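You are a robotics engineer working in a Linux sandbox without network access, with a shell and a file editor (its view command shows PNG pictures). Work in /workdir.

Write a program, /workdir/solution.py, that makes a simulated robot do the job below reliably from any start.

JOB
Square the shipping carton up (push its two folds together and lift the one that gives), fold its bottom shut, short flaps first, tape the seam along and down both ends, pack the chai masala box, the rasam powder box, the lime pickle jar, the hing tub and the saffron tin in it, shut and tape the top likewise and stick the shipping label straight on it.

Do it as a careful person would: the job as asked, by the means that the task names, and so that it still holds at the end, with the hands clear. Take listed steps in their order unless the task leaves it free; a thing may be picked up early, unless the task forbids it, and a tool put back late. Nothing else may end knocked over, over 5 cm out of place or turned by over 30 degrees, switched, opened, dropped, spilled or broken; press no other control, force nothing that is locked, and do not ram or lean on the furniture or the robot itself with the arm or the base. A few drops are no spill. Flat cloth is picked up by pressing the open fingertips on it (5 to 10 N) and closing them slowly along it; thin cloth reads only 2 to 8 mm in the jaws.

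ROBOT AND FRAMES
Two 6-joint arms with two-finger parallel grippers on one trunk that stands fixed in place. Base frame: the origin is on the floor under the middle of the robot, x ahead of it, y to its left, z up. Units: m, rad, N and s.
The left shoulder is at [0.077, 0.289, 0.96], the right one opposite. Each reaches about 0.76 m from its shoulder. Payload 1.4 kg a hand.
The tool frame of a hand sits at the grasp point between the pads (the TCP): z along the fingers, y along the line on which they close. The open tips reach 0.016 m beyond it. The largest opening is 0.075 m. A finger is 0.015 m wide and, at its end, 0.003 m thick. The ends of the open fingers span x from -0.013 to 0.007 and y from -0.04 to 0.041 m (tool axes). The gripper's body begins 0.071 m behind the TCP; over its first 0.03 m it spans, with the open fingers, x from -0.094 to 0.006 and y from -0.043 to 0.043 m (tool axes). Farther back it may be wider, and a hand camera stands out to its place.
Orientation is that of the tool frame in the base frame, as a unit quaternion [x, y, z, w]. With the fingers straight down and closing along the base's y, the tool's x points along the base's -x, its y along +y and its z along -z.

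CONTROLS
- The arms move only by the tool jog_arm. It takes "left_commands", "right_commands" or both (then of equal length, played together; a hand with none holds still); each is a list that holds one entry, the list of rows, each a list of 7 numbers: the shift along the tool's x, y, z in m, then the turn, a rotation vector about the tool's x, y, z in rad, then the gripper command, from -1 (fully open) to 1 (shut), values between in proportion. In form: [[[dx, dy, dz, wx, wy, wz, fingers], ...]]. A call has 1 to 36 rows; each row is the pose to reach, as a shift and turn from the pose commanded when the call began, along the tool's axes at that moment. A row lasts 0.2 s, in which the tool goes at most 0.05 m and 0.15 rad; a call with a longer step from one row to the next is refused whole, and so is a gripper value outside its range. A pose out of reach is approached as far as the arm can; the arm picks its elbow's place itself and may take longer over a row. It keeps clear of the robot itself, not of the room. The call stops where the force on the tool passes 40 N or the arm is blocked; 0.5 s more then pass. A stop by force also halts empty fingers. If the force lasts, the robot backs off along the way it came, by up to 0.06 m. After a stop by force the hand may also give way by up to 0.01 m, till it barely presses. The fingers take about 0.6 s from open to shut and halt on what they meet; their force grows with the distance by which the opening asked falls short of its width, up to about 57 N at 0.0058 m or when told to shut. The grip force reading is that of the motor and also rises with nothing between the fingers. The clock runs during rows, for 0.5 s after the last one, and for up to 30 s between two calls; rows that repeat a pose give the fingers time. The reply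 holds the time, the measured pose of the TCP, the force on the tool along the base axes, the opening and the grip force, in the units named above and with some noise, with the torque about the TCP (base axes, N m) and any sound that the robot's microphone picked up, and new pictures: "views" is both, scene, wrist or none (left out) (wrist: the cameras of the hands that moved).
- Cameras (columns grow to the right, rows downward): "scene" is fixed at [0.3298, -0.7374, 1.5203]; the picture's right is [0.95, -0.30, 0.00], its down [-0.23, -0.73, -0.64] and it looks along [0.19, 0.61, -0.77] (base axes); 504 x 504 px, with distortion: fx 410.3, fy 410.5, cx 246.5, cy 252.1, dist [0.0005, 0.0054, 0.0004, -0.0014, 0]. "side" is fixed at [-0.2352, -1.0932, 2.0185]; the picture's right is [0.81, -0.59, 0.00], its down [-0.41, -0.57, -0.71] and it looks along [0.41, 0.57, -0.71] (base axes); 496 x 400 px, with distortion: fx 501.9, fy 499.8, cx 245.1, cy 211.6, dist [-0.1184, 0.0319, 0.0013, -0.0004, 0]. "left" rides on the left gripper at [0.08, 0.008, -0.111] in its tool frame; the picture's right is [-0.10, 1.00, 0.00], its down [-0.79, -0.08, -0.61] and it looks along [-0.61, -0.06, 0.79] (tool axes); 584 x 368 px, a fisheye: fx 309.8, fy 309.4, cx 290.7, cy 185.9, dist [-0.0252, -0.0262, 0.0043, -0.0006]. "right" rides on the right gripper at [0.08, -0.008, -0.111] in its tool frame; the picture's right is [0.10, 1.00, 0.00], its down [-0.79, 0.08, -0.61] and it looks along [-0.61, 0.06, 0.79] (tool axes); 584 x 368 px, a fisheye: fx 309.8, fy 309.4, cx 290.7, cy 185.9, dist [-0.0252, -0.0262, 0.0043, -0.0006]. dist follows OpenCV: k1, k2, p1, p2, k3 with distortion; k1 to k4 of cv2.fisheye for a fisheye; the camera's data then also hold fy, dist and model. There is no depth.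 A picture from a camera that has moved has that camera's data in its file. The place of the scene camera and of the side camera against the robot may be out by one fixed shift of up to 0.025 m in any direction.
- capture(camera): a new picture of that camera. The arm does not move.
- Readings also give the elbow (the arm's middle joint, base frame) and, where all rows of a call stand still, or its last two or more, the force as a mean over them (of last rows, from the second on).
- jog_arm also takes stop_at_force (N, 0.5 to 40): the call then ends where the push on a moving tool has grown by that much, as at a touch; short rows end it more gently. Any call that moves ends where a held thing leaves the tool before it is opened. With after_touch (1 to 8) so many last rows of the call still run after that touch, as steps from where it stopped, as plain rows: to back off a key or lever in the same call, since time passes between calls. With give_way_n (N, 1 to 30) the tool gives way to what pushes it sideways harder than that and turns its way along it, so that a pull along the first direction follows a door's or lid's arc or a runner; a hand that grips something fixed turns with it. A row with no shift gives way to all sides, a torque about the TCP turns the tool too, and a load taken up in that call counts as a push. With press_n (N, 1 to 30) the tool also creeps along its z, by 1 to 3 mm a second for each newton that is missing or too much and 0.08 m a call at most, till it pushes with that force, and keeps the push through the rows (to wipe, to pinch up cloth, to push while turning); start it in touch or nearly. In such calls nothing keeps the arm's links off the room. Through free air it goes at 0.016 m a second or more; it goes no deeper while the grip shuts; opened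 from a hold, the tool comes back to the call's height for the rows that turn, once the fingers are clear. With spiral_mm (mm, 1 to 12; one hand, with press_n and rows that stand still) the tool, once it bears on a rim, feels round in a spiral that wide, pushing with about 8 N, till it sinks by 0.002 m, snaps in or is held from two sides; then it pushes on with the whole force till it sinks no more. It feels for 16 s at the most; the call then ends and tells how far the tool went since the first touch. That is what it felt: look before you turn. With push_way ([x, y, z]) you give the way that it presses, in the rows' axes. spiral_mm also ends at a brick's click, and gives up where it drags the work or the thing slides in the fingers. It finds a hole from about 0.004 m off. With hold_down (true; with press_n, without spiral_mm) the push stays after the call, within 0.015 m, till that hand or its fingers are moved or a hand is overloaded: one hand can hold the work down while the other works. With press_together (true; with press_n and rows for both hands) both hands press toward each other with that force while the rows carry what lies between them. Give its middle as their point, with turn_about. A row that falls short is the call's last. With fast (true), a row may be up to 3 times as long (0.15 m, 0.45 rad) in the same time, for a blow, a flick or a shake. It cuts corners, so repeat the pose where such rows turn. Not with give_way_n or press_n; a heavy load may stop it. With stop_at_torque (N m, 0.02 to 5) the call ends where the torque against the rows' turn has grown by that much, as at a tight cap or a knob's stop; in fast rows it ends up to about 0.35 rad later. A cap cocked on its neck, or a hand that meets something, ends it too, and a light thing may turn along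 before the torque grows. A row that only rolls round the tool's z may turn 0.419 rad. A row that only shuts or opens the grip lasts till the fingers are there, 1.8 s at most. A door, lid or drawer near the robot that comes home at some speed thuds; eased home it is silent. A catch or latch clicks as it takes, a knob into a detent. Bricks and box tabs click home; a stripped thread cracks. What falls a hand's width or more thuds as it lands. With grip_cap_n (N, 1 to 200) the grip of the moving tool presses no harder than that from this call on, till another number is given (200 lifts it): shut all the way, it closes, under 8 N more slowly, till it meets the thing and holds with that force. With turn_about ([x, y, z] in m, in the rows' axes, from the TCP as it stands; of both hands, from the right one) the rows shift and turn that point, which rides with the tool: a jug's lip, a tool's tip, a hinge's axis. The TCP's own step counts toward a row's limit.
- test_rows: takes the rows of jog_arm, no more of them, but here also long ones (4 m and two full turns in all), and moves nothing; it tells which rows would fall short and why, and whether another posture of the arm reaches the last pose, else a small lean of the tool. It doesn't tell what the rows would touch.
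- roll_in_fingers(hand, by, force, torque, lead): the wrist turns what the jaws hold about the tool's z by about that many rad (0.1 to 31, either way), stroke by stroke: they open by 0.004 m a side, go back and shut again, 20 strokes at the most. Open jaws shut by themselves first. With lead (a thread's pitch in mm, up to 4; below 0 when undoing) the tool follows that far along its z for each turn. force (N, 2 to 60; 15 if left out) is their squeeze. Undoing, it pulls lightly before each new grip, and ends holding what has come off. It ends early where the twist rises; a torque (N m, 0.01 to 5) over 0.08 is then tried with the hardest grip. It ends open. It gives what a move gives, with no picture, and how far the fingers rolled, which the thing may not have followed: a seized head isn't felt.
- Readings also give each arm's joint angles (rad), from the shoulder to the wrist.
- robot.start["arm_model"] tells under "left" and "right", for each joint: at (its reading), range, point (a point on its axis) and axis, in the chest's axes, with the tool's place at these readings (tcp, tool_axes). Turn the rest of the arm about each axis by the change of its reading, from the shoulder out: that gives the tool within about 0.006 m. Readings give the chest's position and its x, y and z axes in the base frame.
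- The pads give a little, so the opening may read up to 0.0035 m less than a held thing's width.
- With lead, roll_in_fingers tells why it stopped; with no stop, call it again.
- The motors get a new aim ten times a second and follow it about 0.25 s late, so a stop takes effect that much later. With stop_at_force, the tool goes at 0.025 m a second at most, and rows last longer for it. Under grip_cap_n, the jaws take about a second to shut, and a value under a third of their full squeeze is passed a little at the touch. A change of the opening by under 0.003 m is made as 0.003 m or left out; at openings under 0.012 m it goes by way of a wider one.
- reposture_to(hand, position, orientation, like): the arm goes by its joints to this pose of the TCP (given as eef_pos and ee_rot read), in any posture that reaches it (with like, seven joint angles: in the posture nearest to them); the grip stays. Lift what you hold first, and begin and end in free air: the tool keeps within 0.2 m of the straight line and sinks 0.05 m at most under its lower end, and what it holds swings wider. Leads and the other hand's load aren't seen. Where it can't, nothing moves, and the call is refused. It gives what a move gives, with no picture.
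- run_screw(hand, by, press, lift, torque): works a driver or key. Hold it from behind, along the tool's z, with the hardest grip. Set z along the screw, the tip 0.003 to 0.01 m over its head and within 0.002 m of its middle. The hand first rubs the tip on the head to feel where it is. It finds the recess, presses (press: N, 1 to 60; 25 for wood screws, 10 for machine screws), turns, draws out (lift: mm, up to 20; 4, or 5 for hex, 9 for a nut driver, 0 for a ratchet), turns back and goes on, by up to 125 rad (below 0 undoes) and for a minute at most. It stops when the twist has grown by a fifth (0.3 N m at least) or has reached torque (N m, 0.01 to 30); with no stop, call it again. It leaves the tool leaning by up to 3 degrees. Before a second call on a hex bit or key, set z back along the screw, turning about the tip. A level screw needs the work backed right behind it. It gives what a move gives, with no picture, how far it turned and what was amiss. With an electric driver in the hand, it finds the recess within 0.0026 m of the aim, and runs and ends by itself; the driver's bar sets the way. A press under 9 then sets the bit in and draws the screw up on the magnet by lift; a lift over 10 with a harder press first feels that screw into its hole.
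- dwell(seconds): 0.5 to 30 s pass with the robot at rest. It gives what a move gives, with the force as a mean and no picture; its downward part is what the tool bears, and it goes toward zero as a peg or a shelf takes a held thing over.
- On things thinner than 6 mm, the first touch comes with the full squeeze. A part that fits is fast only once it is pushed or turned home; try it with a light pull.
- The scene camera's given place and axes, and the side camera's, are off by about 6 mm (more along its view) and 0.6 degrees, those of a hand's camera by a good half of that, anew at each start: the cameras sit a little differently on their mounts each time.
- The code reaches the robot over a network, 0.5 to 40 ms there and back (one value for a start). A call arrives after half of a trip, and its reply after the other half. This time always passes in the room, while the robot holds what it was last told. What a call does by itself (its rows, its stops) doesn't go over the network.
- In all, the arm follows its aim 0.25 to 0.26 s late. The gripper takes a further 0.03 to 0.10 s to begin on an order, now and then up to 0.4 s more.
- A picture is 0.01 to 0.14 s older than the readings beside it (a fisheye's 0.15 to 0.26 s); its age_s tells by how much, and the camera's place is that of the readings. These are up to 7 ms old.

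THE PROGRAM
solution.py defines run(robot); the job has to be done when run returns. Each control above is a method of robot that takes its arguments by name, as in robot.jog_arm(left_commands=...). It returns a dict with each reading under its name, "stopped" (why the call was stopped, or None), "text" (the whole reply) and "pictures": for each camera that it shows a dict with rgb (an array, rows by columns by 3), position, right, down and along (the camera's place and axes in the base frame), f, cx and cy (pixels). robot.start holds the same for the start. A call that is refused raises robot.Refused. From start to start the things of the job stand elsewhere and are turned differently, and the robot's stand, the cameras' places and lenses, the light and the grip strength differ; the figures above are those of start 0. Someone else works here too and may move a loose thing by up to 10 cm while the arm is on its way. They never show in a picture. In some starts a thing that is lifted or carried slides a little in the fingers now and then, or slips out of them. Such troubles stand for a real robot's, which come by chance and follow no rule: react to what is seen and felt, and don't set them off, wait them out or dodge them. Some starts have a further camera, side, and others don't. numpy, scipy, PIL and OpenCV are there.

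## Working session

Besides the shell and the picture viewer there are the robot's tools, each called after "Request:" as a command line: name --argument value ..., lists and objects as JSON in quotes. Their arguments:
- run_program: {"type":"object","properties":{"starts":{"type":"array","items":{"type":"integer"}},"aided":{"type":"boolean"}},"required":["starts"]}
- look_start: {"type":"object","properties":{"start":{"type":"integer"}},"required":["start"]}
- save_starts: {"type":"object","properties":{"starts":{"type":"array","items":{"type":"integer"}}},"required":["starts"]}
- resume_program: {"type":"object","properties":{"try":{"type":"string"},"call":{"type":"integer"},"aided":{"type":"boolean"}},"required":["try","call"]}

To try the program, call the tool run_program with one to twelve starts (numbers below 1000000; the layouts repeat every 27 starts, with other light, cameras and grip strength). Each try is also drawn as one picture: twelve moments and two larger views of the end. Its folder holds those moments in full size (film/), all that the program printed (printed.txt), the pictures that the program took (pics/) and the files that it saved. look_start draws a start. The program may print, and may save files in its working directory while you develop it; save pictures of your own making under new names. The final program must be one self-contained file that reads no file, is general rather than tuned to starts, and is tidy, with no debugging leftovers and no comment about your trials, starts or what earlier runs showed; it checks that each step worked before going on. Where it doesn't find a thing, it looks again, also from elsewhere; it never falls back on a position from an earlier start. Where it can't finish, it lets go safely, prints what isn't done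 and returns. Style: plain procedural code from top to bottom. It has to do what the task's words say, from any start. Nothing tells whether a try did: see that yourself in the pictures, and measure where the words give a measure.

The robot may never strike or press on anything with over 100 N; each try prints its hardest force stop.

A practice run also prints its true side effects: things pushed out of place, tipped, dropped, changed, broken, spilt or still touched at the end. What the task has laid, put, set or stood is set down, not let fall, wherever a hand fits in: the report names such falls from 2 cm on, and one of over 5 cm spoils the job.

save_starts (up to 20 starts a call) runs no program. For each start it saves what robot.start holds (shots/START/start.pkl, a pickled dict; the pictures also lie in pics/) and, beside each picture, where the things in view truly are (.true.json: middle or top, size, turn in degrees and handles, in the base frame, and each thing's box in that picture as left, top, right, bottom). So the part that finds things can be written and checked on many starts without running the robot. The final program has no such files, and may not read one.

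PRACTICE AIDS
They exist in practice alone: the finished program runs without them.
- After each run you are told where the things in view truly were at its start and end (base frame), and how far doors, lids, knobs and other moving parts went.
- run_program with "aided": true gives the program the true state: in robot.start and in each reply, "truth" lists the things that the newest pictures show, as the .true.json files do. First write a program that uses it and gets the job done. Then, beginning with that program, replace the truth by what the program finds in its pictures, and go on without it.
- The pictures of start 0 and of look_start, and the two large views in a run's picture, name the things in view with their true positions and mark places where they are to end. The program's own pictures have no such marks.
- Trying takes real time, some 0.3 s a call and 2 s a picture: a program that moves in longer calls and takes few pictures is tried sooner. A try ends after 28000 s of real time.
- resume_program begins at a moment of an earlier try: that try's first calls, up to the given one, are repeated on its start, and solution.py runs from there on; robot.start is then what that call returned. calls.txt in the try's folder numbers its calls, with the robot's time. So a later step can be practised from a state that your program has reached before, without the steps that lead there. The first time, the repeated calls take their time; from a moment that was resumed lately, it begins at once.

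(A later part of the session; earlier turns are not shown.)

```bash
cd /workdir; cat src/job.py src/scene.py src/harness.py; cat /tmp/expA.py
```

```text
from pack import *

# ---- The job ----


def work_zone(work):
    """The room that the standing carton and the left hand need round a place."""
    c = V(*work, TABLE + 2 * RIM)
    poses = [clamp_pose('left', V(work[0] + dx, work[1], TABLE + z), 0.0, turn, 0.03) for dx, z, turn in ((-0.026, 0.1, 0), (0.035, 0.087, 85))]
    poses += [end_pose((c, deg(turn)), 0, 0.03) for turn in (0, 25, 48)]
    return room_for(poses, np.array([spot((c, deg(turn)), v, u, -0.07) for turn in (-5, 10, 25, 40, 52) for v in np.linspace(-0.085, 0.085, 5) for u in np.linspace(-0.12, 0.12, 7)]))


def choose_places():
    """Where the carton is opened, where its bottom is shut and where it is packed, clear of the label feeder, and where the gun waits."""
    def clear(zone, enough):
        return min(enough, gaps(zone[:, :3], zone[:, 3], [G.blocks['feeder'], G.blocks['label']]).min())

    def rack_ease(x):
        return min(gun_ease(x, WORK_GRASP), gun_ease(x, gun_grasp(15, False)), x[1] - G.table[2] - 0.08, G.bench[1] - 0.335 - x[1])
    benches = [V(max(x, G.table[0] + 0.115), y) for y in np.arange(-0.22, -0.321, -0.02) for x in (0.47, 0.445, 0.42)]
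    G.bench = max(benches, key=lambda place: clear(opening(V(*place, 0))[1], 0.018))
    works = [V(max(x, G.table[0] + 0.105), y) for y in np.arange(-0.14, -0.181, -0.01) for x in (0.44, 0.425, 0.41)]
    G.work = max(works, key=lambda place: clear(work_zone(place), 0.005))
    nearer = [V(max(x, G.table[0] + 0.105), y) for y in np.arange(-0.115, -0.176, -0.01) for x in (0.428, 0.412)]
    G.packing = max(nearer, key=lambda place: clear(work_zone(place), 0.008))
    log('   clear', clear(opening(V(*G.bench, 0))[1], 1), clear(work_zone(G.work), 1))  # dev
    G.rack = max((V(x, y, deg(turn)) for y in (-0.61, -0.63, -0.59, -0.65, -0.67) for x in (0.46, 0.43) for turn in (30, 25)), key=rack_ease)
    log('   places', G.bench, G.work, G.packing, G.rack, np.round(G.table, 3))  # dev


def prepare():
    """Calibrates, looks round, and clears the gun and the goods out of the way, also those that would stand behind the carton."""
    G.flat = calibrate()
    G.blocks['carton'] = block((*G.flat[:2], TABLE + 0.007), G.flat[2], (0.272, 0.41, 0.014))
    survey()
    choose_places()
    G.home = move_gun(G.rack)
    clear_away(np.vstack([work_zone(G.work), work_zone(G.packing)]))
    for name in GOODS:
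        if G.at[name][0] > 0.6 and G.at[name][1] < 0.03:
            park(name)


def shut_bottom():
    crease_short()
    fold_short()
    fold_far()
    fold_near()


def shut_top():
    see_box(*HANDS)
    fold_short()
    fold_far()
    fold_near()


def tidy():
    """Puts the gun back where it lay and draws the hands clear."""
    if G.home is not None:
        move_gun(G.home)
    travel(LOOKOUT, grip=-1.0)


STEPS = [('clearing the table', prepare),
         ('squaring the carton up', square_up),
         ('standing it up', stand_up),
         ('folding its bottom shut', shut_bottom),
         ('taping the bottom', seal),
         ('turning it over', flip),
         ('packing', pack),
         ('folding its top shut', shut_top),
         ('taping the top', seal),
         ('sticking the label on', stick_label),
         ('putting the tape gun back', tidy)]


def let_go():
    """Ends all pushing, sets down what the hands carry, puts the gun back and draws the hands clear."""
    for step in (lambda: leave('right'), lambda: leave('left'), lambda: G.load['right'] and lay_gun(G.rack), set_aside, tidy):
        try:
            step()
        except Exception as trouble:
            print(f'While letting go: {trouble}.')


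def run(robot):
    begin(robot)
    for i, (name, step) in enumerate(STEPS):
        try:
            step()
        except Exception as trouble:
            print(f'Stopped while {name}: {trouble}. Not done: {", ".join(name for name, _ in STEPS[i:])}.')
            let_go()
            return
    print('The carton is packed, taped and labelled.')
from carton import *

# ---- Surveying the table ----

# Poses (place, heading, tilt, roll) from which the hands look over the table, and shifts of them for further looks.
OVERVIEW = {
    'left': [(0.43, 0.1, 0.97, -60, 10, -100), (0.27, 0.11, 0.97, -50, 20, -50), (0.48, 0.25, 0.95, -50, 10, 10)],
    'right': [(0.48, -0.53, 1.0, -50, 40, -100), (0.22, -0.64, 0.97, -20, 20, -10), (0.46, -0.27, 1.04, -40, 30, 10)]}
ELSEWHERE = (V(0, 0, 0), V(0.04, -0.03, 0.01), V(0.02, 0.04, -0.02))


def note(name, x):
    """Records where a thing stands on the table, also as an obstacle."""
    G.at[name] = x
    if name in GOODS:
        a, b, high, is_round, _ = G.goods[name]
        G.blocks[name] = block(placed(x, Z * high / 2), x[2], (a - 0.004 * is_round, b - 0.004 * is_round, high))
    elif name == 'gun':
        p, A = gun_frame(x)
        G.blocks['gun'] = (p + A @ HEAD[0], A, HEAD[2])
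        G.blocks['handle'] = (p + A @ V(-0.085, -0.019, 0), A, V(0.07, 0.011, 0.017))
    elif name == 'label':
        G.blocks['feeder'] = block(placed(x, V(0.026, 0, 0.0375)), x[2], (0.12, 0.118, 0.075))
        G.blocks['label'] = block(placed(x, Z * 0.073), x[2], (0.114, 0.076, 0.004))
    elif name == 'leaflet':
        A = rot(Z, x[2]) @ rot(Y, -math.atan2(0.265, 0.193))
        G.blocks['leaflet'] = (placed(x, V(0, 0, 0)) + A @ V(0.164, 0, -0.03), A, V(0.164, 0.22, 0.035))


def overview(hands, attempt):
    """Pictures of the table from some hands and from the fixed cameras."""
    cams = []
    for i in range(3):
        travel({h: (V(*OVERVIEW[h][i][:3]) + ELSEWHERE[attempt], lean(*OVERVIEW[h][i][3:])) for h in hands}, grip=-1.0, hold=2)
        cams += [snap(h) for h in hands]
    return cams + [snap(name) for name in G.watchers]


def spot_thing(cams, name):
    return find_gun(cams) if name == 'gun' else find_label(cams) if name == 'label' else find_good(cams, name)


def find(name, first=0):
    """Looks the table over for a thing, and again from elsewhere."""
    for attempt in range(first - (name == 'gun' and not first), len(ELSEWHERE)):
        x = spot_thing(look('right') + [snap('left')] if attempt < 0 else overview(['right' if name == 'gun' else 'left'], attempt), name)
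        if x is not None:
            note(name, x)
            return x
    raise Trouble(f'the {name} is not to be seen')


def recheck(names):
    """Looks anew for those of some goods that the last look showed to be gone from their places."""
    for name in names:
        if support(G.cams, good_shape(name)(G.at[name])) < -20:
            log('   gone', name)  # dev
            find(name)


def furnish(front, left, right):
    """Records the table by its edges, and the wall beside it."""
    G.table = (front, left, right)
    G.blocks['wall'] = block((0.5, left + 0.11, 1), 0, (2, 0.1, 2))
    G.blocks['table'] = block(((front + 1) / 2, (left + right) / 2, TABLE - 0.04), 0, (1 - front, left - right, 0.08))


def survey():
    """Finds the table's edges and everything on it."""
    G.blocks.update(wall=block((0.5, 0.46, 1), 0, (2, 0.1, 2)), stand=block((0, 0, 0.68), 0, (0.32, 0.9, 0.41)), mast=block((-0.02, 0, 1.2), 0, (0.1, 0.1, 0.7)))
    cams = overview(HANDS, 0)
    furnish(find_edge(cams, 0, 0.22, 0.40, (-0.72, 0.32)), find_edge(cams, 1, 0.52, 0.3, (0.36, 0.8)), find_edge(cams, 1, -0.95, -0.65, (0.36, 0.8)))
    note('leaflet', find_leaflet(cams))
    for name in ('gun', *GOODS, 'label'):
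        x = spot_thing(cams, name)
        note(name, find(name, 1) if x is None else x)
        G.spy.thing(name)  # dev
import pickle, glob, time, os, traceback
def wrap(a,per=360): return (a+per/2)%per-per/2
class Spy:
    """Development harness: wraps the robot, logs to log.txt, keeps the truth apart from the program."""
    def __init__(s,robot,n=0):
        s.robot,s.n,s.T,s.seen,s.t,s.watch,s.fr,s.last=robot,n,{},{},0,False,None,''; s.loud=s.pics=False; s.Refused=robot.Refused; s.f=open('log.txt','a'); s.start=s.take(robot.start); s.k=n
    def take(s,r):
        r=dict(r); t=r.pop('truth',None) or []
        for x in (t.get('things',t) if isinstance(t,dict) else t): s.T[x['name']]=x; s.seen[x['name']]=s.n
        s.t=r.get('t',s.t); return r
    def say(s,*a):
        s.f.write(f'[{s.n} {s.t:.0f}s] '+' '.join(f'{x:.4g}' if isinstance(x,float) else str(x) for x in a)+'\n'); s.f.flush()
    def __getattr__(s,name):
        fn=getattr(s.robot,name)
        def call(**kw):
            if s.pics and name=='jog_arm' and 'views' not in kw: kw['views']='scene'
            r=fn(**kw); s.n+=1
            r=s.take(r)
            known=('stops so far','t:','left_','right_','chest','left joints','right joints')
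            extra=[l for l in r['text'].split('\n') if l.strip() and not l.startswith(known)] if name!='capture' else []
            if extra or r.get('stopped'): s.say('   >>',' | '.join(extra)[:130],*((r['left_force'],r['right_force']) if r.get('stopped') else ()))
            if s.watch and name=='jog_arm':
                st=s.state()
                if st!=s.last or s.loud: s.say('     ~',st,*((r['left_force'],r['right_force']) if s.loud else ()))
                s.last=st
            return r
        return call
    def fresh(s,n,age=6): return s.T.get(n) if s.n-s.seen.get(n,-99)<=age else None
    def state(s,age=0):
        C='shipping carton'; out=[f"{n[16:].replace(' flap','').replace(' bottom','B').replace(' top','T').replace(' wall','W')}={t['now']:.0f}" for n,t in sorted(s.T.items()) if 'now' in t and s.fresh(n,age) and ('wall' in n and 'left' in n and abs(t['now']-90)>2.5 or 'flap' in n and abs(t['now'])>2.5 and abs(t['now']-90)>.6)]
        t=s.fresh(C,age)
        return ' '.join(out)+(f" {t['centre']} yaw {t['yaw']:.0f}"+(f" tilt {t['tilt']}" if t['tilt']!=90 else '') if t else '')
    def true_flat(s):
        b,l=s.T['shipping carton back wall'],s.T['shipping carton left wall']
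        u=unit((V(*l['centre'])-V(*b['centre']))*V(1,1,0)); c=V(*b['centre'])+u*0.085
        return V(c[0],c[1],math.atan2(u[1],u[0])-math.pi/2)
    def framed(s,flat):
        try: s.fr=(s.true_flat(),V(*flat)); s.say('frame off',((s.fr[1]-s.fr[0])[:2]*1e3).round(),round(wrap(math.degrees(s.fr[1][2]-s.fr[0][2])),1))
        except KeyError: s.fr=(np.zeros(3),np.zeros(3))
    def to(s,p,yaw=0):
        tf,fl=s.fr; d=deg(wrap(math.degrees(fl[2]-tf[2])))
        return V(*(fl[:2]+(rot(Z,d)@V(p[0]-tf[0],p[1]-tf[1],0))[:2]),p[2] if len(p)>2 else 0),yaw+math.degrees(d)
    def thing(s,name):
        t=s.fresh({'gun':'red tape gun','label':'shipping label'}.get(name,name),12)
        if not t: return
        p,y=s.to(t['centre'],t['yaw']); x=G.at[name]
        s.say('     err',name,((x[:2]-p[:2])*1e3).round(),'' if name in GOODS and G.goods[name][3] else round(wrap(math.degrees(x[2])-y-(90 if name=='label' else 0),360 if name in('gun','label') else 180)),'tilt',t['tilt'])
    def keep(s,kind,cams,**d):
        pickle.dump(dict(d,cams=[slim(c) for c in cams],cast=G.cast,level=G.level,T={k:v for k,v in s.T.items() if s.fresh(k)},fr=s.fr),open(f'd_{kind}_{s.n:03d}.pkl','wb'))
    def true_box(s):
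        w={k:s.fresh('shipping carton'+k) for k in (' left wall',' right wall','',' back wall')}; P={k:s.to(t['centre'])[0] for k,t in w.items() if t}
        c=(P[' left wall']+P[' right wall'])/2 if ' left wall' in P and ' right wall' in P else (P['']+P[' back wall'])/2 if '' in P and ' back wall' in P else None
        t=w[''] or w[' back wall']
        return c,(wrap(s.to(t['centre'],t['yaw'])[1]+90,180) if t and 'yaw' in t else None)
    def box(s,cams,best,free):
        n=best[0]; c,psi=s.true_box() if s.T else (None,None)
        s.say('   box',n['c'][:2].round(3),round(math.degrees(n['psi'])),*(f"{k}={math.degrees(n[k]) if k=='skew' else n[k]:.0f}" for k in free),f'{best[1]:.2f}/{best[2]:.2f}',
              'err',c is not None and ((n['c']-c)[:2]*1e3).round(),psi is not None and round(math.degrees(n['psi'])-psi),'|',s.state(6).split(' [')[0])
        s.keep('box',cams,best=best,free=free)
    def lying(s,cams,x,pure,cover):
        c,_=s.true_box() if s.T else (None,None)
        s.say('   lying',x[:2].round(3),np.degrees(x[2:]).round(),f'{pure:.2f}/{cover:.2f}','err',c is not None and ((x[:2]-c[:2])*1e3).round(),'|',s.state(6)); s.keep('lying',cams,x=x)
    def flat(s,cams,x,pure,cover):
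        try: t=s.true_flat(); p,y=s.to(t,math.degrees(t[2])); e=(((x-p)[:2]*1e3).round(),round(wrap(math.degrees(x[2])-y)))
        except KeyError: e=''
        s.say('   flat',x[:2].round(3),round(math.degrees(x[2])),f'{pure:.2f}/{cover:.2f}','err',*e)
    def label(s):
        t=s.fresh('shipping label'); c,psi=s.true_box() if s.T else (None,None)
        if t and c is not None:
            p,y=s.to(t['centre'],t['yaw']); s.say('     label vuz',((p-c)@rot(Z,deg(psi))*1e3).round(),'turn',round(wrap(y-psi,90),1),'tilt',t['tilt'])
    def gun(s,tag):
        if not s.T: return
        if not s.fresh('red tape gun',0): snap('scene')
        t=s.fresh('red tape gun',0)
        if not t: return
        p,R=pose('right'); Rg=R@G.grasp[1].T; o=p-Rg@G.grasp[0]; A=rot(Z,G.box.psi)
        s.say('     gun',tag,'true-model vuz',(A.T@(s.to(t['centre'])[0]-o)*1e3).round(),'tilt',t['tilt'],round(math.degrees(math.acos(Rg[2,2]))),'roller',(A.T@(fingertip('right')-G.box.c)*1e3).round())
def slim(cam): return {k:v for k,v in cam.items() if k in('p','R','f','c','k','fish','rgb','name','arms')}
def ckpt(name):
    d={k:v for k,v in G.__dict__.items() if k not in('robot','say','spy')}; d['_spy']={k:getattr(G.spy,k) for k in ('n','T','seen','fr')}
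    pickle.dump(d,open(f'ck_{name}.pkl','wb')); log('== ckpt',name,'call',G.spy.n,time.strftime('%H:%M:%S'),f'cpu {time.process_time():.0f}')
def devrun(robot,last=99,src=None,first=0,watch=(),pics=(),loud=False,ck=None,exp=None):
    spy=Spy(robot); spy.loud=loud
    if src:
        d=pickle.load(open(glob.glob(f'/workdir/runs/{src}/ck_{ck or first}.pkl')[0],'rb')); spy.__dict__.update(d.pop('_spy')); G.refusals=0; G.goods=dict(GOODS); G.__dict__.update(d); G.robot=spy
    else: begin(spy)
    G.say,G.spy=spy.say,spy
    try:
        if exp: spy.watch=bool(watch); exp()
        for i,(name,step) in enumerate(STEPS):
            if first<=i<=last:
                log('==',i,name); spy.watch=i in watch; spy.pics=i in pics; step(); ckpt(i+1)
    except Trouble as e: log('TROUBLE',e)
    except Exception: log('CRASH',traceback.format_exc())
def state(tag,box=None):
    box=box or (G.box.c,G.box.psi); A=rot(Z,box[1]); c,psi=G.spy.true_box()
    log('  ',tag,*(f"{h[0]} at {((fingertip(h)-box[0])@A*1e3).round()} F {(V(*G.r[h+'_force'])@A).round()}" for h in HANDS),'box',c is not None and ((c-box[0])@A*1e3)[:2].round(),psi is not None and round(psi-math.degrees(box[1]),1),G.spy.T['shipping carton']['tilt'])

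def topple(name,k):
    choose,ways=parking(name)
    if not pick(name,choose): log('no grasp',name); return
    way,_=ways(); p,R=way[0]
    for turn in ((60,0),(45,0),(0,60),(0,-60),(30,30))[k%3:]:
        B=rot(R[:,1],-deg(turn[0]))@rot(unit(R[:,0]*(1,1,0)),deg(turn[1]))@R
        if solve('left',p+Z*.05,B)[1]>.15: break
    travel({'left':(p+Z*.05,B)}); unload('left'); G.carried=None
    fingers('left',-1.0,grip_cap_n=200); go({'left':[(p+Z*.1,B)]})
def expA():
    G.flat = calibrate()
    G.blocks['carton'] = block((*G.flat[:2], TABLE + 0.007), G.flat[2], (0.272, 0.41, 0.014))
    survey(); choose_places()
    cams=overview(['left'],0)
    for name in GOODS: find_good(cams,name)
    k=int(G.flat[0]*1e4)
    for name in sorted(GOODS,key=lambda n:hash((k,len(n),ord(n[0]))))[:4]:
        k+=1; log('== topple',name); topple(name,k)
        try:
            find(name); G.spy.thing(name); log('   true',G.spy.T[name]['centre'],G.spy.T[name]['tilt'],'model',G.at[name],G.goods[name])
            if fallen(name):
                log('   brought',bring(name,(lambda x:None,None)),fallen(name)); snap('scene'); G.spy.thing(name)
        except Trouble as e: log('TROUBLE',e,G.spy.T[name])
```

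```bash
cd /workdir; time python3 tools/build.py; time python3 tools/dry.py 3 6 2>&1 | tail -20
```

```text
3 [ 0.445 -0.3  ] [ 0.428 -0.115] 734s | 0:grip_gun/r handle-13, 4:grip_gun/r handle-13, 8:grip_gun/r handle-13, 8:roll_top/r mast2, 10:grip_gun/r handle-13 | eased 3:fold_short/r=5
         clear 0.020552395076725266 0.031122547185221495
         gun way 0.025 [ 0.42  0.   -0.91] [0. 1. 0.]
         gun way 0.025 [ 0.42  0.   -0.91] [0. 1. 0.]
6 [ 0.47 -0.22] [ 0.447 -0.115] 736s | 0:grip_gun/r handle-13, 4:grip_gun/r handle-13, 8:grip_gun/r handle-13, 10:grip_gun/r handle-13 | eased 0:room_for/l=4 3:fold_short/r=5
         clear 0.019211722205494816 0.09328736217629986
         gun way 0.025 [ 0.26  0.   -0.97] [0. 1. 0.]
         gun way 0.025 [ 0.26  0.   -0.97] [0. 1. 0.]
real	0m0.086s
user	0m0.062s
sys	0m0.010s

real	0m27.986s
user	0m26.908s
sys	0m0.174s
```

```bash
cd /workdir; cat src/motion.py src/space.py
```

```text
from geo import *
import re
from types import SimpleNamespace

# ---- Moving the soft arms ----

HANDS = ('left', 'right')
SIDE = {'left': 1.0, 'right': -1.0}
# For each joint: how far friction keeps it behind its aim, more so under load; its stiffness; its play.
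SLACK = V(0.0063, 0.004, 0.009, 0.014, 0.015, 0.017)
SLACK_BY_LOAD = V(0, 0.019, 0.006, 0.009, 0.018, 0)
STIFF = V(80, 80, 80, 10, 10, 10)
BACKLASH = V(0.003, 0.0015, 0.0005, 0.0015, 0.003, 0.004)
# One arm's unknowns: joint offsets (6), sag (4), shift and turn of its root (6), shift and turn of its camera (6).
ARM_MEAN = np.r_[np.zeros(6), 0.008, 0.0, 0.012, 0.012, np.zeros(12)]
ARM_SPREAD = np.r_[0.012, 0.015, 0.02, 0.04, 0.04, 0.03, 0.008, 0.015, 0.01, 0.01,
                   [0.008] * 3, [0.01] * 3, [0.003] * 3, [0.007] * 3]

G = SimpleNamespace()


class Trouble(Exception):
    """A step that could not be done."""


class Slipped(Trouble):
    """What a hand carried has left it."""


def log(*a):  # dev
    G.__dict__.get('say', print)(*a)  # dev


def begin(robot):
    """Sets up what is kept in G.

    For each hand: cmd, the pose last commanded; q, the joints that it is meant to reach; way, the direction in which
    each joint last moved; bias, a correction of its aim; grip and push as last asked; arm, the calibration; mount, the
    camera on the tool; load, the mass carried and its middle; held, balls round that; point, where the tool works; empty,
    the grip force on nothing. For each camera: fixed, its corrected place; cast and level, the table's colour and
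    brightness. For each thing: at, its place; blocks, the room that it takes up; goods, its size as it stands or lies."""
    G.robot, G.r, G.heard, G.adrift, G.refusals = robot, robot.start, '', set(HANDS), 0
    G.cmd, G.q, G.way, G.bias, G.grip, G.push = ({} for _ in range(6))
    G.arm, G.mount, G.load, G.held, G.point, G.empty = ({} for _ in range(6))
    G.fixed, G.cast, G.level, G.blocks, G.at, G.goods = ({} for _ in range(6))
    G.box, G.carried, G.home, G.needed = SimpleNamespace(flaps={}), None, None, np.zeros((0, 4))
    for h in HANDS:
        G.arm[h], G.load[h], G.grip[h], G.way[h] = ARM_MEAN.copy(), None, -1.0, np.zeros(6)
        G.point[h], G.held[h] = Z * 0.016, np.zeros((0, 4))
        cam, (p, R) = cam_of(G.r['pictures'][h]), read_pose(h)
        G.mount[h] = (R.T @ (cam['p'] - p), R.T @ cam['R'])
        resync(h)


def read_pose(h):
    return np.array(G.r[h + '_eef_pos'], float), Rot.from_quat(G.r[h + '_ee_rot']).as_matrix()


def weight(h, q):
    """Rough torques of the arm's own weight on its joints."""
    _, R, J, _ = fk(h, q, True)
    F = -Z * 11.8
    t = J.T @ np.r_[F, np.cross(R @ V(-0.04, 0, -0.12), F)]
    upper, fore = 0.264 * math.sin(q[1]), 0.176 * math.sin(q[1] + q[2] - 0.24)
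    return V(0, (t[1] + 19.1 * upper + 12.8 * fore) / 8, (t[2] + 12.8 * fore) / 4, t[3], t[4], 0)


def unseen(h, q, way, arm):
    """What the joints truly stand beyond their readings: offsets, sag and backlash."""
    return arm[:6] + np.r_[0, arm[6:10], 0] * weight(h, q) - BACKLASH * way


def root(h):
    return V(0.06, 0.3 if h == 'left' else -0.3, 0.96)


def place_of(h, q, arm=None):
    """Where the tool truly is at some joints."""
    arm = G.arm[h] if arm is None else arm
    p, R = fk(h, q)
    B = turned(arm[13:16])
    return root(h) + B @ (p - root(h)) + arm[10:13], B @ R


def solve(h, p, R):
    """The joints at which the tool truly has a pose, and their margin."""
    B = turned(G.arm[h][13:16])
    return ik(h, root(h) + B.T @ (p - G.arm[h][10:13] - root(h)), B.T @ R)


def reach(h, p, R):
    """Joints for a pose; where the elbow or the wrist would be at its end, the hand leans outward about its working point."""
    point, axis = p + R @ G.point[h], rot(Z, deg(heading(h, p))) @ Y
    for tilt in range(21):
        B = rot(axis, -deg(tilt)) @ R
        q = solve(h, point - B @ G.point[h], B)[0]
        if q[2] > 0.5 and q[3] < LIM[3, 1] - 0.1:
            break
    G.eased = tilt  # dev
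    if tilt > 8 and 'say' in vars(G) and time.time() - vars(G).get('told', 0) > 0.5: G.told = time.time(); log('   !! eased', h, tilt, p.round(3))  # dev
    return q


def joints(h):
    """Where a hand's joints truly stand."""
    q = ik(h, *read_pose(h))[0]
    return q + unseen(h, q, G.way[h], G.arm[h])


def pose(h):
    return place_of(h, joints(h))


def aim(h):
    return place_of(h, G.q[h])


def resync(h):
    """Takes a hand's readings for its command."""
    G.cmd[h], G.q[h], G.way[h], G.bias[h], G.push[h] = read_pose(h), joints(h), np.zeros(6), np.zeros(6), np.zeros(3)


def unload(h):
    G.load[h], G.point[h], G.held[h] = None, Z * 0.016, np.zeros((0, 4))


def anchor(h):
    """Rows count from the robot's commanded pose; this makes it the one on record. Where that is refused, it is done later."""
    p, R = G.cmd[h]
    try:
        G.r = G.robot.reposture_to(hand=h, position=p.tolist(), orientation=Rot.from_matrix(R).as_quat().tolist(), like=G.r[h + '_joint angles'])
        G.adrift.discard(h)
    except G.robot.Refused:
        G.adrift.add(h)


def eye(h, p, R, arm=None):
    """Place and axes of a hand's camera when the tool stands at p, R."""
    arm = G.arm[h] if arm is None else arm
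    return p + R @ (G.mount[h][0] + arm[16:19]), R @ turned(arm[19:22]) @ G.mount[h][1]


def view(name):
    """The newest picture of a camera, with its calibrated place."""
    cam = cam_of(G.r['pictures'][name])
    if name in HANDS:
        cam['p'], cam['R'] = eye(name, *pose(name))
        cam['q'], cam['way'] = ik(name, *read_pose(name))[0], G.way[name]
    elif name in G.fixed:
        cam['p'], cam['R'] = G.fixed[name]
    cam['name'] = name
    return cam


def lead(h, q, way, push):
    """How far the joints' aims must lead to overcome friction, to bear the load and to push with the fingertips."""
    _, R, J, _ = fk(h, q, True)
    wrench = np.r_[push, np.cross(R @ G.point[h], push)]
    if G.load[h]:
        F = Z * G.load[h][0] * 9.81
        wrench += np.r_[F, np.cross(R @ G.load[h][1], F)]
    torque, own = J.T @ wrench, weight(h, q)
    borne = np.abs(own - torque / V(1, 8, 4, 1, 1, 1))
    droop = V(0, 0.001, 0.001, 0.002, 0, 0) + V(0, 0.003, 0, 0, 0.01, 0) * own
    return torque / STIFF + (SLACK + SLACK_BY_LOAD * borne) * way - droop


def lasting(h, p, R, push):
    """A push, lessened where it needs so long a lead that the robot would in time take the arm for blocked."""
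    J = fk(h, reach(h, p, R), True)[2]
    give = J.T @ np.r_[push, np.cross(R @ G.point[h], push)] / STIFF
    return push * 0.115 / max(0.115, np.linalg.norm(J[:3] @ give))


def between(a, b, t):
    return a[0] + (b[0] - a[0]) * t, a[1] @ turned(rotvec(a[1].T @ b[1]) * t)


def span(a, b, step, turn):
    """The number of steps from one pose to another."""
    return max(1, math.ceil(np.linalg.norm(b[0] - a[0]) / step - 1e-6), math.ceil(np.linalg.norm(rotvec(a[1].T @ b[1])) / turn - 1e-6))


def go(ways, step=0.035, turn=0.12, **kw):
    """ways: {hand: [(p, R[, grip[, push]]), ...]}; the hands pass their way points together."""
    last = {h: (*aim(h), G.grip[h], G.push[h]) for h in ways}
    track = {h: [] for h in ways}
    for i in range(max(len(w) for w in ways.values())):
        nxt = {}
        for h, w in ways.items():
            e = w[min(i, len(w) - 1)]
            nxt[h] = (*e, *last[h][len(e):])
        n = max(span(last[h], nxt[h], step, turn) for h in ways)
        for h in ways:
            for k in range(1, n + 1):
                q = reach(h, *between(last[h], nxt[h], k / n))
                track[h].append((q, nxt[h][2], last[h][3] + (nxt[h][3] - last[h][3]) * k / n))
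        last = nxt
    return drive(track, **kw)


def ask(call, **args):
    """Makes a call that moves nothing, and again where the controller breaks it off."""
    for _ in range(3):
        try:
            G.r = {**G.r, **call(**args)}
            return
        except G.robot.Refused:
            pass
    raise Trouble('the robot does not answer')


def halted(moving):
    """After a stop both hands' commands are their readings; a hand that was holding something down pushes again."""
    holding = {h: [(G.q[h], G.grip[h], G.push[h])] * 2 for h in HANDS if h not in moving and G.push[h].any()}
    for h in HANDS:
        resync(h)
        G.adrift.add(h)
    if holding:
        drive(holding, 0)


def drive(track, again=2, **kw):
    """Plays tracks of (joints, grip[, push]), with the aims led by the joints' friction and the sag under load.

    Where the controller breaks a call off, or a hard touch stops the robot, the rest of the track is played again."""
    track = {h: [(*e, G.push[h])[:3] for e in entries] for h, entries in track.items()}
    for h in G.adrift & set(track):
        anchor(h)
    steps, index, prev = [], [], dict(G.cmd)
    way, q0 = dict(G.way), dict(G.q)
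    for i in range(len(next(iter(track.values())))):
        now = {}
        for h in track:
            q, g, F = track[h][i]
            way[h] = np.clip(way[h] + (q - q0[h]) / 0.004, -1, 1)
            G.bias[h] = G.bias[h] * np.exp(-np.abs(q - q0[h]) / 0.12 - np.abs(q - q0[h]).max() / 0.5)
            q0[h] = q
            qc = q - unseen(h, q, way[h], G.arm[h]) + G.bias[h] + lead(h, q, way[h], F)
            qc = np.clip(qc, LIM[:, 0] + V(0.01, 0.01, 0.26, 0.01, 0.03, 0.01), LIM[:, 1] - V(0.01, 0.01, 0.01, 0.01, 0.03, 0.01))
            now[h] = (fk(h, qc), g, q, way[h], F)
        n = max(span(prev[h], now[h][0], 0.048, 0.145) for h in track)
        steps += [{h: (between(prev[h], now[h][0], k / n), *now[h][1:]) for h in track} for k in range(1, n + 1)]
        index += [i] * n
        prev = {h: now[h][0] for h in track}
    for i in range(0, len(steps), 36):
        part, args = steps[i:i + 36], {}
        for h in track:
            p0, R0 = G.cmd[h]
            args[h + '_commands'] = [[[*map(float, R0.T @ (s[h][0][0] - p0)), *map(float, rotvec(R0.T @ s[h][0][1])), float(s[h][1])] for s in part]]
        try:
            G.r = G.robot.jog_arm(**args, **kw)
        except G.robot.Refused as refusal:
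            log('   !! refused', refusal)  # dev
            G.refusals += 1
            if G.refusals > 8:
                raise Trouble(str(refusal))
            ask(G.robot.dwell, seconds=0.5)
            halted(track)
            row = min(range(len(part)), key=lambda k: max(np.abs(part[k][h][2] - G.q[h]).max() for h in track))
            return drive({h: track[h][index[i + row]:] for h in track}, again, **kw)
        G.heard += G.r['text']
        ended = re.search(r'(?:stopped in|out of reach[^:]*:) row (\d+)', G.r['text'])
        row = min(len(part), int(ended[1])) - 1 if ended else len(part) - 1
        for h in track:
            G.cmd[h], G.grip[h], G.q[h], G.way[h], G.push[h] = part[row][h]
        if G.r['stopped']:
            why = G.r['text']
            halted(track)
            for h in re.findall(r'(left|right) hand\): the held thing left', why):
                if G.load[h]:
                    unload(h)
                    raise Slipped(f'something slipped out of the {h} hand')
            rest = {h: track[h][index[i + row]:] + track[h][-1:] for h in track}
            return again > 0 and 'passed its limit' in why and drive(rest, again - 1, **kw)
        if ended:
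            for h in re.findall(r'(left|right) hand out of reach', G.r['text']):
                resync(h)
                G.adrift.add(h)
            return False
    return True


def together(steps, **kw):
    """Both hands go through steps of {hand: way point}."""
    return go({h: [s[h] for s in steps] for h in HANDS}, **kw)


def settle(*hands, tries=2, tol=0.002):
    """Nudges the joints until the readings agree with the aims."""
    for _ in range(tries):
        track = {}
        for h in hands:
            e = G.q[h] - joints(h)
            a, b = aim(h), pose(h)
            if np.linalg.norm(a[0] - b[0]) < tol and np.abs(e).max() < 0.012:
                continue
            big = np.abs(e) > V(0.0015, 0.0015, 0.002, 0.003, 0.004, 0.008)
            same = big & (np.sign(e) == np.sign(G.way[h]))
            G.bias[h] = np.clip(G.bias[h] + np.where(same, e, 0.5 * e * big), -0.05, 0.05)
            G.way[h] = np.where(big & ~same, np.sign(e), G.way[h])
            track[h] = [(G.q[h], G.grip[h])] * 2
        if not track:
            break
        drive(track)


def fingers(h, g, **kw):
    return drive({h: [(G.q[h], g)] * 2}, **kw)


def fingertip(h):
    p, R = pose(h)
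    return p + R @ G.point[h]


def lag(h):
    """How far a hand stands from its aim."""
    return pose(h)[0] - aim(h)[0]


def lean(heading, tilt, roll=0.0):
    """Tool axes: fingers tilted from straight down toward a heading, then rolled (degrees)."""
    return rot(Z, deg(heading)) @ rot(Y, -deg(tilt)) @ DOWN @ rot(Z, deg(roll))


def heading(h, p):
    """The direction of a point from a hand's shoulder."""
    return math.degrees(math.atan2(p[1] - (0.3 if h == 'left' else -0.3), p[0] - 0.06))


def tip(p, R, *g):
    """The pose that puts the fingertips at p."""
    return (np.asarray(p, float) - R[:, 2] * 0.016, R, *g)


def swing(goals, grip=None, rate=0.11, hold=0, **kw):
    """Goes by the joints to {hand: (p, R)}."""
    end = {h: reach(h, *g[:2]) for h, g in goals.items()}
    n = 1 + int(max(np.abs(end[h] - G.q[h]).max() for h in end) / rate)
    return drive({h: [(G.q[h] + (end[h] - G.q[h]) * min(1, i / n), G.grip[h] if grip is None else grip) for i in range(1, n + hold + 1)] for h in end}, **kw)
from motion import *

# ---- Obstacles and routes ----

TABLE = 0.74
# Balls (x, y, z, radius in the tool's frame) that make up a finger, and the rest of the hand.
FINGER = np.array([(.003, .001, .012, .004), (-.009, .001, .012, .004),
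                   (.002, .003, -.008, .005), (-.018, .003, -.008, .005),
                   (0, .007, -.032, .008), (-.017, .007, -.032, .008), (-.034, .007, -.032, .008),
                   (-.004, .011, -.058, .011), (-.028, .011, -.058, .011), (-.052, .011, -.058, .011),
                   (-.08, .011, -.07, .012)])
PALM = np.array([(x, y, -.09, .02) for x in (-.014, -.044, -.074) for y in (-.026, 0, .026)]
                + [(-.044, 0, -.125, .034), (-.044, 0, -.166, .04), (.087, 0, -.12, .019)]
                + [(x, 0, -.119, .007) for x in (0, .012, .024, .036, .048, .06)])


def hand_balls(width):
    finger = FINGER + V(0, width / 2, 0, 0)
    return np.vstack([finger, finger * V(1, -1, 1, 1), PALM])


def balls(h, q, width=None):
    """Centres and radii of balls that cover an arm and what it holds; the first 22 are the fingers, the last 7 the arm."""
    p, R, J, at = fk(h, q, True)
    hand = np.vstack([hand_balls(0.0375 * (1 - G.grip[h]) if width is None else width), G.held[h]])
    up = J[3:, 4] * (1 if h == 'left' else -1)
    arm = [(*(at[4] + up * .05), .035), (*at[3], .042), (*at[2], .052)]
    arm += [(*(at[2] + (at[3] - at[2]) * t), .042) for t in (.2, .4, .6, .8)]
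    arm = np.array(arm)
    P = np.vstack([p + hand[:, :3] @ R.T, arm[:, :3]])
    return root(h) + (P - root(h)) @ turned(G.arm[h][13:16]).T + G.arm[h][10:13], np.r_[hand[:, 3], arm[:, 3]]


def whole(h, q, width=None):
    """The same with the upper arm and the arm's foot, as the other arm meets it."""
    P, r = balls(h, q, width)
    at = fk(h, q, True)[3]
    more = [at[1] + (at[2] - at[1]) * t for t in (0, .25, .5, .75)] + [root(h) - Z * .05]
    return np.vstack([P, more]), np.r_[r, [.055] * 5]


def block(centre, yaw, size):
    """An upright obstacle: middle, axes and half its size."""
    return np.asarray(centre, float), rot(Z, yaw), np.asarray(size, float) / 2


def gaps(P, r, blocks):
    """Each ball's distance from the nearest block."""
    best = np.full(len(P), 1.0)
    for c, A, half in blocks:
        d = np.abs((P - c) @ A) - half
        best = np.minimum(best, np.linalg.norm(np.maximum(d, 0), axis=1) + np.minimum(d.max(1), 0))
    return best - r


def other(h):
    return HANDS[1 - HANDS.index(h)]


def room(h, q, skip=(), width=None, mate=None):
    """An arm's distance from the things that are known, and from the other arm's balls."""
    P, r = balls(h, q, width)
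    gap = gaps(P, r, [b for name, b in G.blocks.items() if name not in skip]).min()
    if mate is not None:
        gap = min(gap, (np.linalg.norm(P[:, None] - mate[0], axis=2) - r[:, None] - mate[1]).min())
    return gap


def merit(h, poses, touch=(), skip=(), width=None):
    """Above zero if some poses are all in reach and clear, up to 0.025 with ease.

    The fingers and what they hold may touch some things; others are skipped."""
    solved, rest = [solve(h, *e[:2]) for e in poses], np.r_[22:22 + len(PALM), -7:0]
    ease = min(0.025, (min(m for q, m in solved) - 0.06) * 0.08)
    for q, _ in solved if ease > 0 else ():
        P, r = balls(h, q, width)
        gap = gaps(P, r, [b for name, b in G.blocks.items() if name not in skip and name not in touch])
        ease = min(ease, gap.min(), gaps(P[rest], r[rest], [G.blocks[name] for name in touch if name in G.blocks]).min())
    return ease


def strides(way, pace):
    """Joint way points cut into short steps."""
    out = []
    for a, b in zip(way, way[1:]):
        n = 1 + int(np.abs(b - a).max() / pace)
        out += [a + (b - a) * i / n for i in range(1, n + 1)]
    return out


def route(h, goal, width, mate):
    """Joint way points to a goal that keep clear of everything; the roomiest that was found."""
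    start = G.q[h]
    ends = [(q, room(h, q, (), width, mate)) for q in (start, goal)]

    def lack(way, worst):
        most = 0.0
        steps = strides(way, 0.07)
        for q in steps[1::3] + steps[::3] + steps[2::3]:
            need = min(0.03, *(gap - 0.003 + 0.04 * np.abs(q - e).max() for e, gap in ends))
            most = max(most, need - room(h, q, (), width, mate))
            if most >= worst:
                break
        return most

    best = (lack([start, goal], 9), [start, goal])
    rng = np.random.default_rng(0)
    for i in range(250):
        if best[0] <= 0:
            break
        spread, vias = 0.03 + i * 0.001, []
        for t in ((0.5,), (0.0, 1.0), (0.2, 0.8))[i % 3]:
            p, R = place_of(h, start + (goal - start) * t)
            d = rng.normal(0, spread, 3) * V(0.6, 0.6, 0.7)
            p = p + V(d[0], d[1], abs(d[2]) + spread / 2) - R[:, 2] * spread * rng.random()
            vias += [q for q, m in (solve(h, p, between((p, R), (p, lean(heading(h, p), 45)), k)[1]) for k in (0, 0.15, 0.3, 0.6)) if m > 0.3][:1]
        way = [start, *vias, goal]
        best = min(best, (lack(way, best[0]), way), key=lambda e: e[0])
    if best[0] > 0: log('   !! route', h, round(best[0], 3), [round(e[1], 3) for e in ends])  # dev
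    return best[1]


def travel(goals, grip=None, pace=0.11, hold=1, **kw):
    """Takes the hands by their joints to {hand: (p, R)}, round what is in the way."""
    end = {h: reach(h, *g[:2]) for h, g in goals.items()}
    grips = {h: G.grip[h] if grip is None else grip for h in end}
    width = {h: 0.0375 * (1 - min(grips[h], G.grip[h])) for h in end}
    if len(end) == 2:
        ways = {h: strides(route(h, end[h], width[h], None), pace) for h in end}
        n = max(map(len, ways.values()))
        ways = {h: [w[min(i, len(w) - 1)] for i in range(n + hold)] for h, w in ways.items()}
        apart = [room('left', a, G.blocks, width['left'], whole('right', b, width['right'])) for a, b in zip(ways['left'], ways['right'])]
        if min(apart) > min(0.04, apart[0] - 0.005, apart[-1] - 0.005):
            return drive({h: [(q, grips[h]) for q in ways[h]] for h in end}, 0, **kw)
    for h in sorted(end, key=lambda h: -room(h, end[h], G.blocks, width[h], whole(other(h), G.q[other(h)]))):
        way = strides(route(h, end[h], width[h], whole(other(h), G.q[other(h)])), pace)
        if not drive({h: [(q, grips[h]) for q in way + way[-1:] * hold]}, 0, **kw):
            return False
    return True
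```

```bash
cd /workdir; sed -n 1,200p src/things.py; ls runs | tail -24; grep -h "== ckpt 6" runs/12[01]_*/log.txt
```

```text
from calib import *
import itertools
from scipy.optimize import minimize

# ---- Finding things by their colours ----

# Least and greatest hue (degrees) and saturation of the colours that things are told by.
HUES = {'red': (-14, 9, 0.3, 1), 'orange': (10, 23, 0.55, 1), 'tape': (20, 38, 0.53, 1), 'card': (24, 41, 0.27, 0.9),
        'yellow': (41, 58, 0.6, 1), 'cream': (42, 62, 0.22, 0.55), 'lime': (75, 124, 0.25, 1),
        'green': (128, 168, 0.27, 1)}
# Length, breadth, height, whether it is round, and colours.
GOODS = {'hing tub': (0.04, 0.04, 0.062, True, 'yellow red'),
         'saffron tin': (0.046, 0.046, 0.036, True, 'red'),
         'lime pickle jar': (0.052, 0.052, 0.07, True, 'lime cream'),
         'chai masala box': (0.056, 0.034, 0.075, False, 'green'),
         'rasam powder box': (0.056, 0.034, 0.075, False, 'orange')}


def colours(cam):
    """A picture's pixels by colour."""
    if 'colours' not in cam:
        brown(cam)
        hue, sat, val = cv2.split(cv2.cvtColor(cam['im'] / 255, cv2.COLOR_RGB2HSV))
        hue = (hue + 40) % 360 - 40
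        px = project(cam, ground(0.34, 0.72, -0.7, 0.34, TABLE, 0.006))
        px = px[in_view(cam, px, 2)].astype(int)
        s, v = sat[px[:, 1], px[:, 0]], val[px[:, 1], px[:, 0]]
        v = v[(s < 0.09) & (v > 0.33)]
        if len(v) > 600:
            G.level[cam['name']] = np.percentile(v, 60)
        level = G.level.get(cam['name'], 0.55)
        C = {name: (hue > a) & (hue < b) & (sat > c) & (sat <= d) & (val > 0.3 * level) for name, (a, b, c, d) in HUES.items()}
        C['red'] &= (val > 0.65 * level) | (sat > 0.7)
        C['white'] = (sat < 0.25) & (val > min(1.35 * level, 0.92))
        C['paper'] = C['white'] | ((sat > 0.08) & (sat < 0.27) & (hue > 20) & (hue < 65) & (val > 1.05 * level))
        C['table'] = (sat < 0.12) & (val > 0.65 * level) & ~C['paper']
        C['drab'] = C['table'] | ((sat < 0.27) & (hue > 5) & (hue < 45) & (val > 0.6 * level) & ~C['white'])
        C['dark'] = (sat < 0.35) & (val < 0.6 * level)
        cam['colours'] = C
    return cam['colours']


def votes(cam, kind):
    """Where a picture speaks for a thing (1) and against it (-1); kind is 'its colours / colours that cannot hide it'."""
    if kind not in cam:
        C = colours(cam)
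        yes, no = (sum((C[name] for name in names.split()), np.zeros(cam['rgb'].shape[:2], np.float32)) > 0 for names in kind.split('/'))
        cam[kind] = cv2.GaussianBlur((yes.astype(np.float32) - (no & ~yes)) * unhidden(cam), (0, 0), 0.8)
    return cam[kind]


def sweep(cams, stamp, turns, area, avoid=()):
    """The place in an area at which some points [(kind, x, y, z)] of a thing best match the pictures."""
    cell, rim = 0.005, 0.005 * math.ceil(max(math.hypot(x, y) for _, x, y, _ in stamp) / 0.005 + 1)
    maps = {}
    for kind, z in {(e[0], e[3]) for e in stamp}:
        P = ground(area[0] - rim, area[1] + rim, area[2] - rim, area[3] + rim, TABLE + z, cell)
        maps[kind, z] = 0
        for cam in cams:
            px = project(cam, P)
            shown = in_view(cam, px, 2) & ((P - cam['p']) @ cam['R'][:, 2] > 0)
            maps[kind, z] += sample(votes(cam, kind), px) * shown
    k = round(rim / cell)
    P = P[k:-k, k:-k]
    free = np.ones(P.shape[:2])
    for x, y, r in avoid:
        free *= np.hypot(P[..., 0] - x, P[..., 1] - y) > r
    best = (-np.inf, None)
    for t in np.radians(turns):
        total = 0
        for kind, x, y, z in stamp:
            i, j = k + np.round(rot(Z, t)[:2, :2] @ V(x, y) / cell).astype(int)
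            total = total + maps[kind, z][i:i + P.shape[0], j:j + P.shape[1]]
        total = cv2.GaussianBlur(total * free / len(stamp), (0, 0), 1.0) - 100 * (1 - free)
        i = np.unravel_index(total.argmax(), total.shape)
        if total[i] > best[0]:
            best = (total[i], V(*P[i][:2], t))
    return best[1]


def windows(cams, parts, margin):
    """For each picture that shows the parts, the votes round them at a scale that suits their size."""
    out = []
    for cam in cams:
        P = np.vstack([np.vstack(lumps) for lumps in parts.values()])
        if ((P - cam['p']) @ cam['R'][:, 2]).max() < 0.03:
            continue
        px, H, W = project(cam, P), *cam['rgb'].shape[:2]
        pad = margin * cam['f'][0] / np.linalg.norm(P.mean(0) - cam['p']) + 2
        lo, hi = np.maximum(px.min(0) - pad, 0).astype(int), np.minimum(px.max(0) + pad, (W, H)).astype(int)
        if (hi - lo).min() > 4:
            k = int(np.clip(400 / (hi - lo).max(), 1, 4))
            out.append((cam, lo, k, {kind: cv2.resize(votes(cam, kind)[lo[1]:hi[1], lo[0]:hi[0]], None, fx=k, fy=k) for kind in parts}))
    return out


def outlines(window, parts):
    """For each kind, a window's votes and the mask of the convex lumps of that kind."""
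    cam, lo, k, crops = window
    for kind, lumps in parts.items():
        px = np.clip(((project(cam, np.vstack(lumps)) - lo + 0.5) * k - 0.5) * 16, -3e5, 3e5).astype(np.int32)
        mask, i = np.zeros(crops[kind].shape, np.uint8), 0
        for lump in lumps:
            cv2.fillConvexPoly(mask, cv2.convexHull(px[i:i + len(lump)]), 1, cv2.LINE_8, 4)
            i += len(lump)
        yield crops[kind], mask


def support(cams, parts):
    """The sum of the votes inside the outline of some parts."""
    return sum(crop[mask > 0].sum() / w[2] ** 2 for w in windows(cams, parts, 0.0) for crop, mask in outlines(w, parts))


def match(cams, shape, x, steps, margin=0.04):
    """Moves a shape's unknowns x till its outline best matches the pictures.

    shape(x) gives {kind: [points of a convex lump]}. Returns x, the share of the votes inside the outline that
    speak for it, and the share of the outline that they fill in the best picture."""
    x, steps = np.array(x, float), np.array(steps, float)
    for scale in (1.0, 0.3):
        wins = windows(cams, shape(x), margin)
        if not wins:
            return x, 0.0, 0.0

        def lack(d):
            parts = shape(x + d * steps)
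            return 2.0 * d @ d - sum(cv2.mean(crop, mask)[0] * cv2.countNonZero(mask) / w[2] ** 2 for w in wins for crop, mask in outlines(w, parts))
        simplex = np.vstack([np.zeros(len(x)), np.eye(len(x)) * scale]) - scale / (len(x) + 1)
        x = x + steps * minimize(lack, simplex[0], method='Nelder-Mead', options=dict(initial_simplex=simplex, xatol=0.03, fatol=1e9, maxfev=70 * len(x))).x
    tally = np.array([sum(V(np.maximum(crop[mask > 0], 0).sum(), np.abs(crop[mask > 0]).sum(), mask.sum()) for crop, mask in outlines(w, shape(x))) / w[2] ** 2 for w in wins])
    return x, tally[:, 0].sum() / (tally[:, 1].sum() + 1), (tally[:, 0] / (tally[:, 2] + 30)).max()


def attitudes(name):
    """Entries like those of GOODS for one of the goods as it stands, and as it may lie on its side."""
    a, b, high, _, hues = GOODS[name]
    return [GOODS[name]] + [(high, across, up, False, hues) for across, up in sorted({(a, b), (b, a)})]


def fallen(name):
    return G.goods[name] != GOODS[name]


def good_shape(name):
    a, b, high, is_round, hues = G.goods[name]
    body = drum(0, 0, a / 2, 0, high) if is_round else cuboid(-a / 2, a / 2, -b / 2, b / 2, 0, high)
    if fallen(name) and GOODS[name][3]:
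        body = drum(b / 2, 0, b / 2, -a / 2, a / 2)[:, ::-1]
    return lambda x: {hues + ' / drab': [placed(x, body)]}


def fit_good(cams, name, x, turns):
    """Place (x, y, turn) of one of the goods near x, starting from each of some turns; None if it is not there."""
    steps = (0.008, 0.008, 0.0 if G.goods[name][3] else 0.16 * len(turns), 0.003)
    fits = [match(cams, good_shape(name), (*x[:2], t, 0), steps, 0.02) for t in turns]
    x, pure, full = max(fits, key=lambda e: e[1] + e[2])
    log('   found', name, x.round(4), round(pure, 2), round(full, 2))  # dev
    return x[:3] if pure > 0.65 and full > 0.4 else None


def find_good(cams, name):
    """Place (x, y, turn) of one of the goods, or None. One that was seen before may have fallen over since."""
    _, _, high, _, hues = GOODS[name]
    kind = hues + ' / drab'
    own = hues.split()[0] + ' / drab red yellow'
    stamp = [(kind, x, y, high * 0.5) for x, y in ((0.012, 0), (-0.012, 0), (0, 0.012), (0, -0.012))]
    stamp += [(kind, 0, 0, high * 0.9), (kind, 0, 0, high * 0.1)]
    stamp += [(own, 0, 0, high * (0.95 if 'lime' in own else 0.2))] * 4
    avoid = [(*G.at[n][:2], 0.03) for n in GOODS if n != name and n in G.at]
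    avoid += [(*placed(G.at['gun'][:3], V(x, -0.01, 0))[:2], 0.06) for x in (-0.12, -0.05, 0.04) if 'gun' in G.at]
    x = sweep(cams, stamp, [0], (0.2, 0.85, -0.35, 0.46), avoid)
    fits = []
    for attitude in attitudes(name) if name in G.at else [GOODS[name]]:
        G.goods[name] = attitude
        seen = fit_good(cams, name, x, [0] if attitude[3] else [0, 1.05, 2.1])
        if seen is not None:
            fits.append((support(cams, good_shape(name)(seen)) * (0.85 if fallen(name) else 1), attitude, seen))
    log('   attitudes', [(round(e[0]), e[1][2]) for e in fits]) if name in G.at else 0  # dev
    _, G.goods[name], x = max(fits, key=lambda e: e[0], default=(0, GOODS[name], None))
    return x


# The tape gun's roll, its hub and its handle, in its frame: x to its nose, y to the top of its roll, z up as it lies.
ROLL, HUB = drum(0.039, 0.008, 0.054, -0.024, 0.024), drum(0.039, 0.008, 0.038, 0.024, 0.026)
HANDLE = cuboid(-0.1535, -0.025, -0.029, -0.009, -0.016, 0.016)
RED, HEAD = 'red / table card', block((0.07, 0, 0), 0, (0.17, 0.125, 0.058))


def gun_frame(x):
    """Origin and axes of the gun at x = (x, y, turn) as it lies flat on the table, or at x = (x, y, turn, height, pitch, roll)."""
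    high, pitch, roll = x[3:] if len(x) > 3 else (0, 0, 0)
    return V(x[0], x[1], TABLE + 0.029 + high), rot(Z, x[2]) @ rot(Y, pitch) @ rot(X, roll)


def gun_shape(x):
    p, A = gun_frame(x)
    return {'tape red / table': [p + ROLL @ A.T], RED: [p + HUB @ A.T, p + HANDLE @ A.T]}


def fit_gun(cams, guesses, margin):
115_start43
116_start43
117_start43
118_start43
119_start28
119_start32
119_start33
119_start40
120_start33
120_start36
120_start47
120_start52
121_start29
121_start31
121_start35
121_start49
122_start108
122_start111
122_start122
122_start123
123_start17
123_start18
123_start21
123_start26
[363 625s] == ckpt 6 call 363 21:25:43 cpu 23
[344 589s] == ckpt 6 call 344 21:25:07 cpu 25
[423 717s] == ckpt 6 call 423 21:27:23 cpu 27
[338 585s] == ckpt 6 call 338 21:25:14 cpu 22
[305 553s] == ckpt 6 call 305 21:51:34 cpu 24
[290 536s] == ckpt 6 call 290 21:51:27 cpu 24
[295 528s] == ckpt 6 call 295 21:51:24 cpu 23
[309 554s] == ckpt 6 call 309 21:51:28 cpu 22
```

```bash
cd /workdir; for f in runs/{09[3-9],1[0-2][0-9]}_start*/log.txt; do grep -n "held thing left" $f | grep -v "row 6" | while read l; do n=${l%%:*}; st=$(head -$n $f | grep '^\[[0-9]* [0-9]*s\] == [0-9]' | tail -1 | cut -d= -f3); prev=$(head -$((n-1)) $f | tail -1 | cut -c1-70); echo "$(basename $(dirname $f)) |$st | $prev | $(echo $l | cut -c1-100)"; done; done 2>/dev/null | cut -c1-230
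```

```text
100_start7 | 4 taping the bottom | [185 334s]      gun tack pressed true-model vuz [-3.  2. -4.] tilt 85  | 116:[187 338s] >> heard: thud | stopped in row 2 (right hand): the held thing left the tool; the com
101_start1 | 8 taping the top | [649 1098s]    gripped gun 0.0218 50.6 | 237:[650 1100s] >> stopped in row 5 (right hand): the held thing left the tool; the commanded pose i
101_start1 | 8 taping the top | [650 1100s]    >> stopped in row 5 (right hand): the held thing left t | 238:[651 1101s] >> stopped (right hand): the held thing left the tool; the commanded pose is now the
104_start39 | 8 taping the top | [546 952s]    gripped gun 0.0219 57.3 | 221:[548 954s] >> stopped in row 1 (right hand): the held thing left the tool; the commanded pose is
104_start43 | 4 taping the bottom | [235 431s]    box [ 0.435 -0.136] 2 1.00/0.97 err [-2.  0.] 0 |  | 105:[236 438s] >> heard: thud | stopped in row 25 (right hand): the held thing left the tool; the co
120_start36 | 0 clearing the table | [38 69s]    to [ 0.43 -0.65  0.44] 0.025 | 36:[39 72s] >> stopped in row 9 (right hand): the held thing left the tool; the commanded pose is no
120_start47 | 4 taping the bottom | [333 564s]    box [ 0.439 -0.132] -2 1.00/0.97 err [-2.  5.] -1 |  | 146:[334 571s] >> heard: snap, thud | stopped in row 24 (right hand): the held thing left the tool; 
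```

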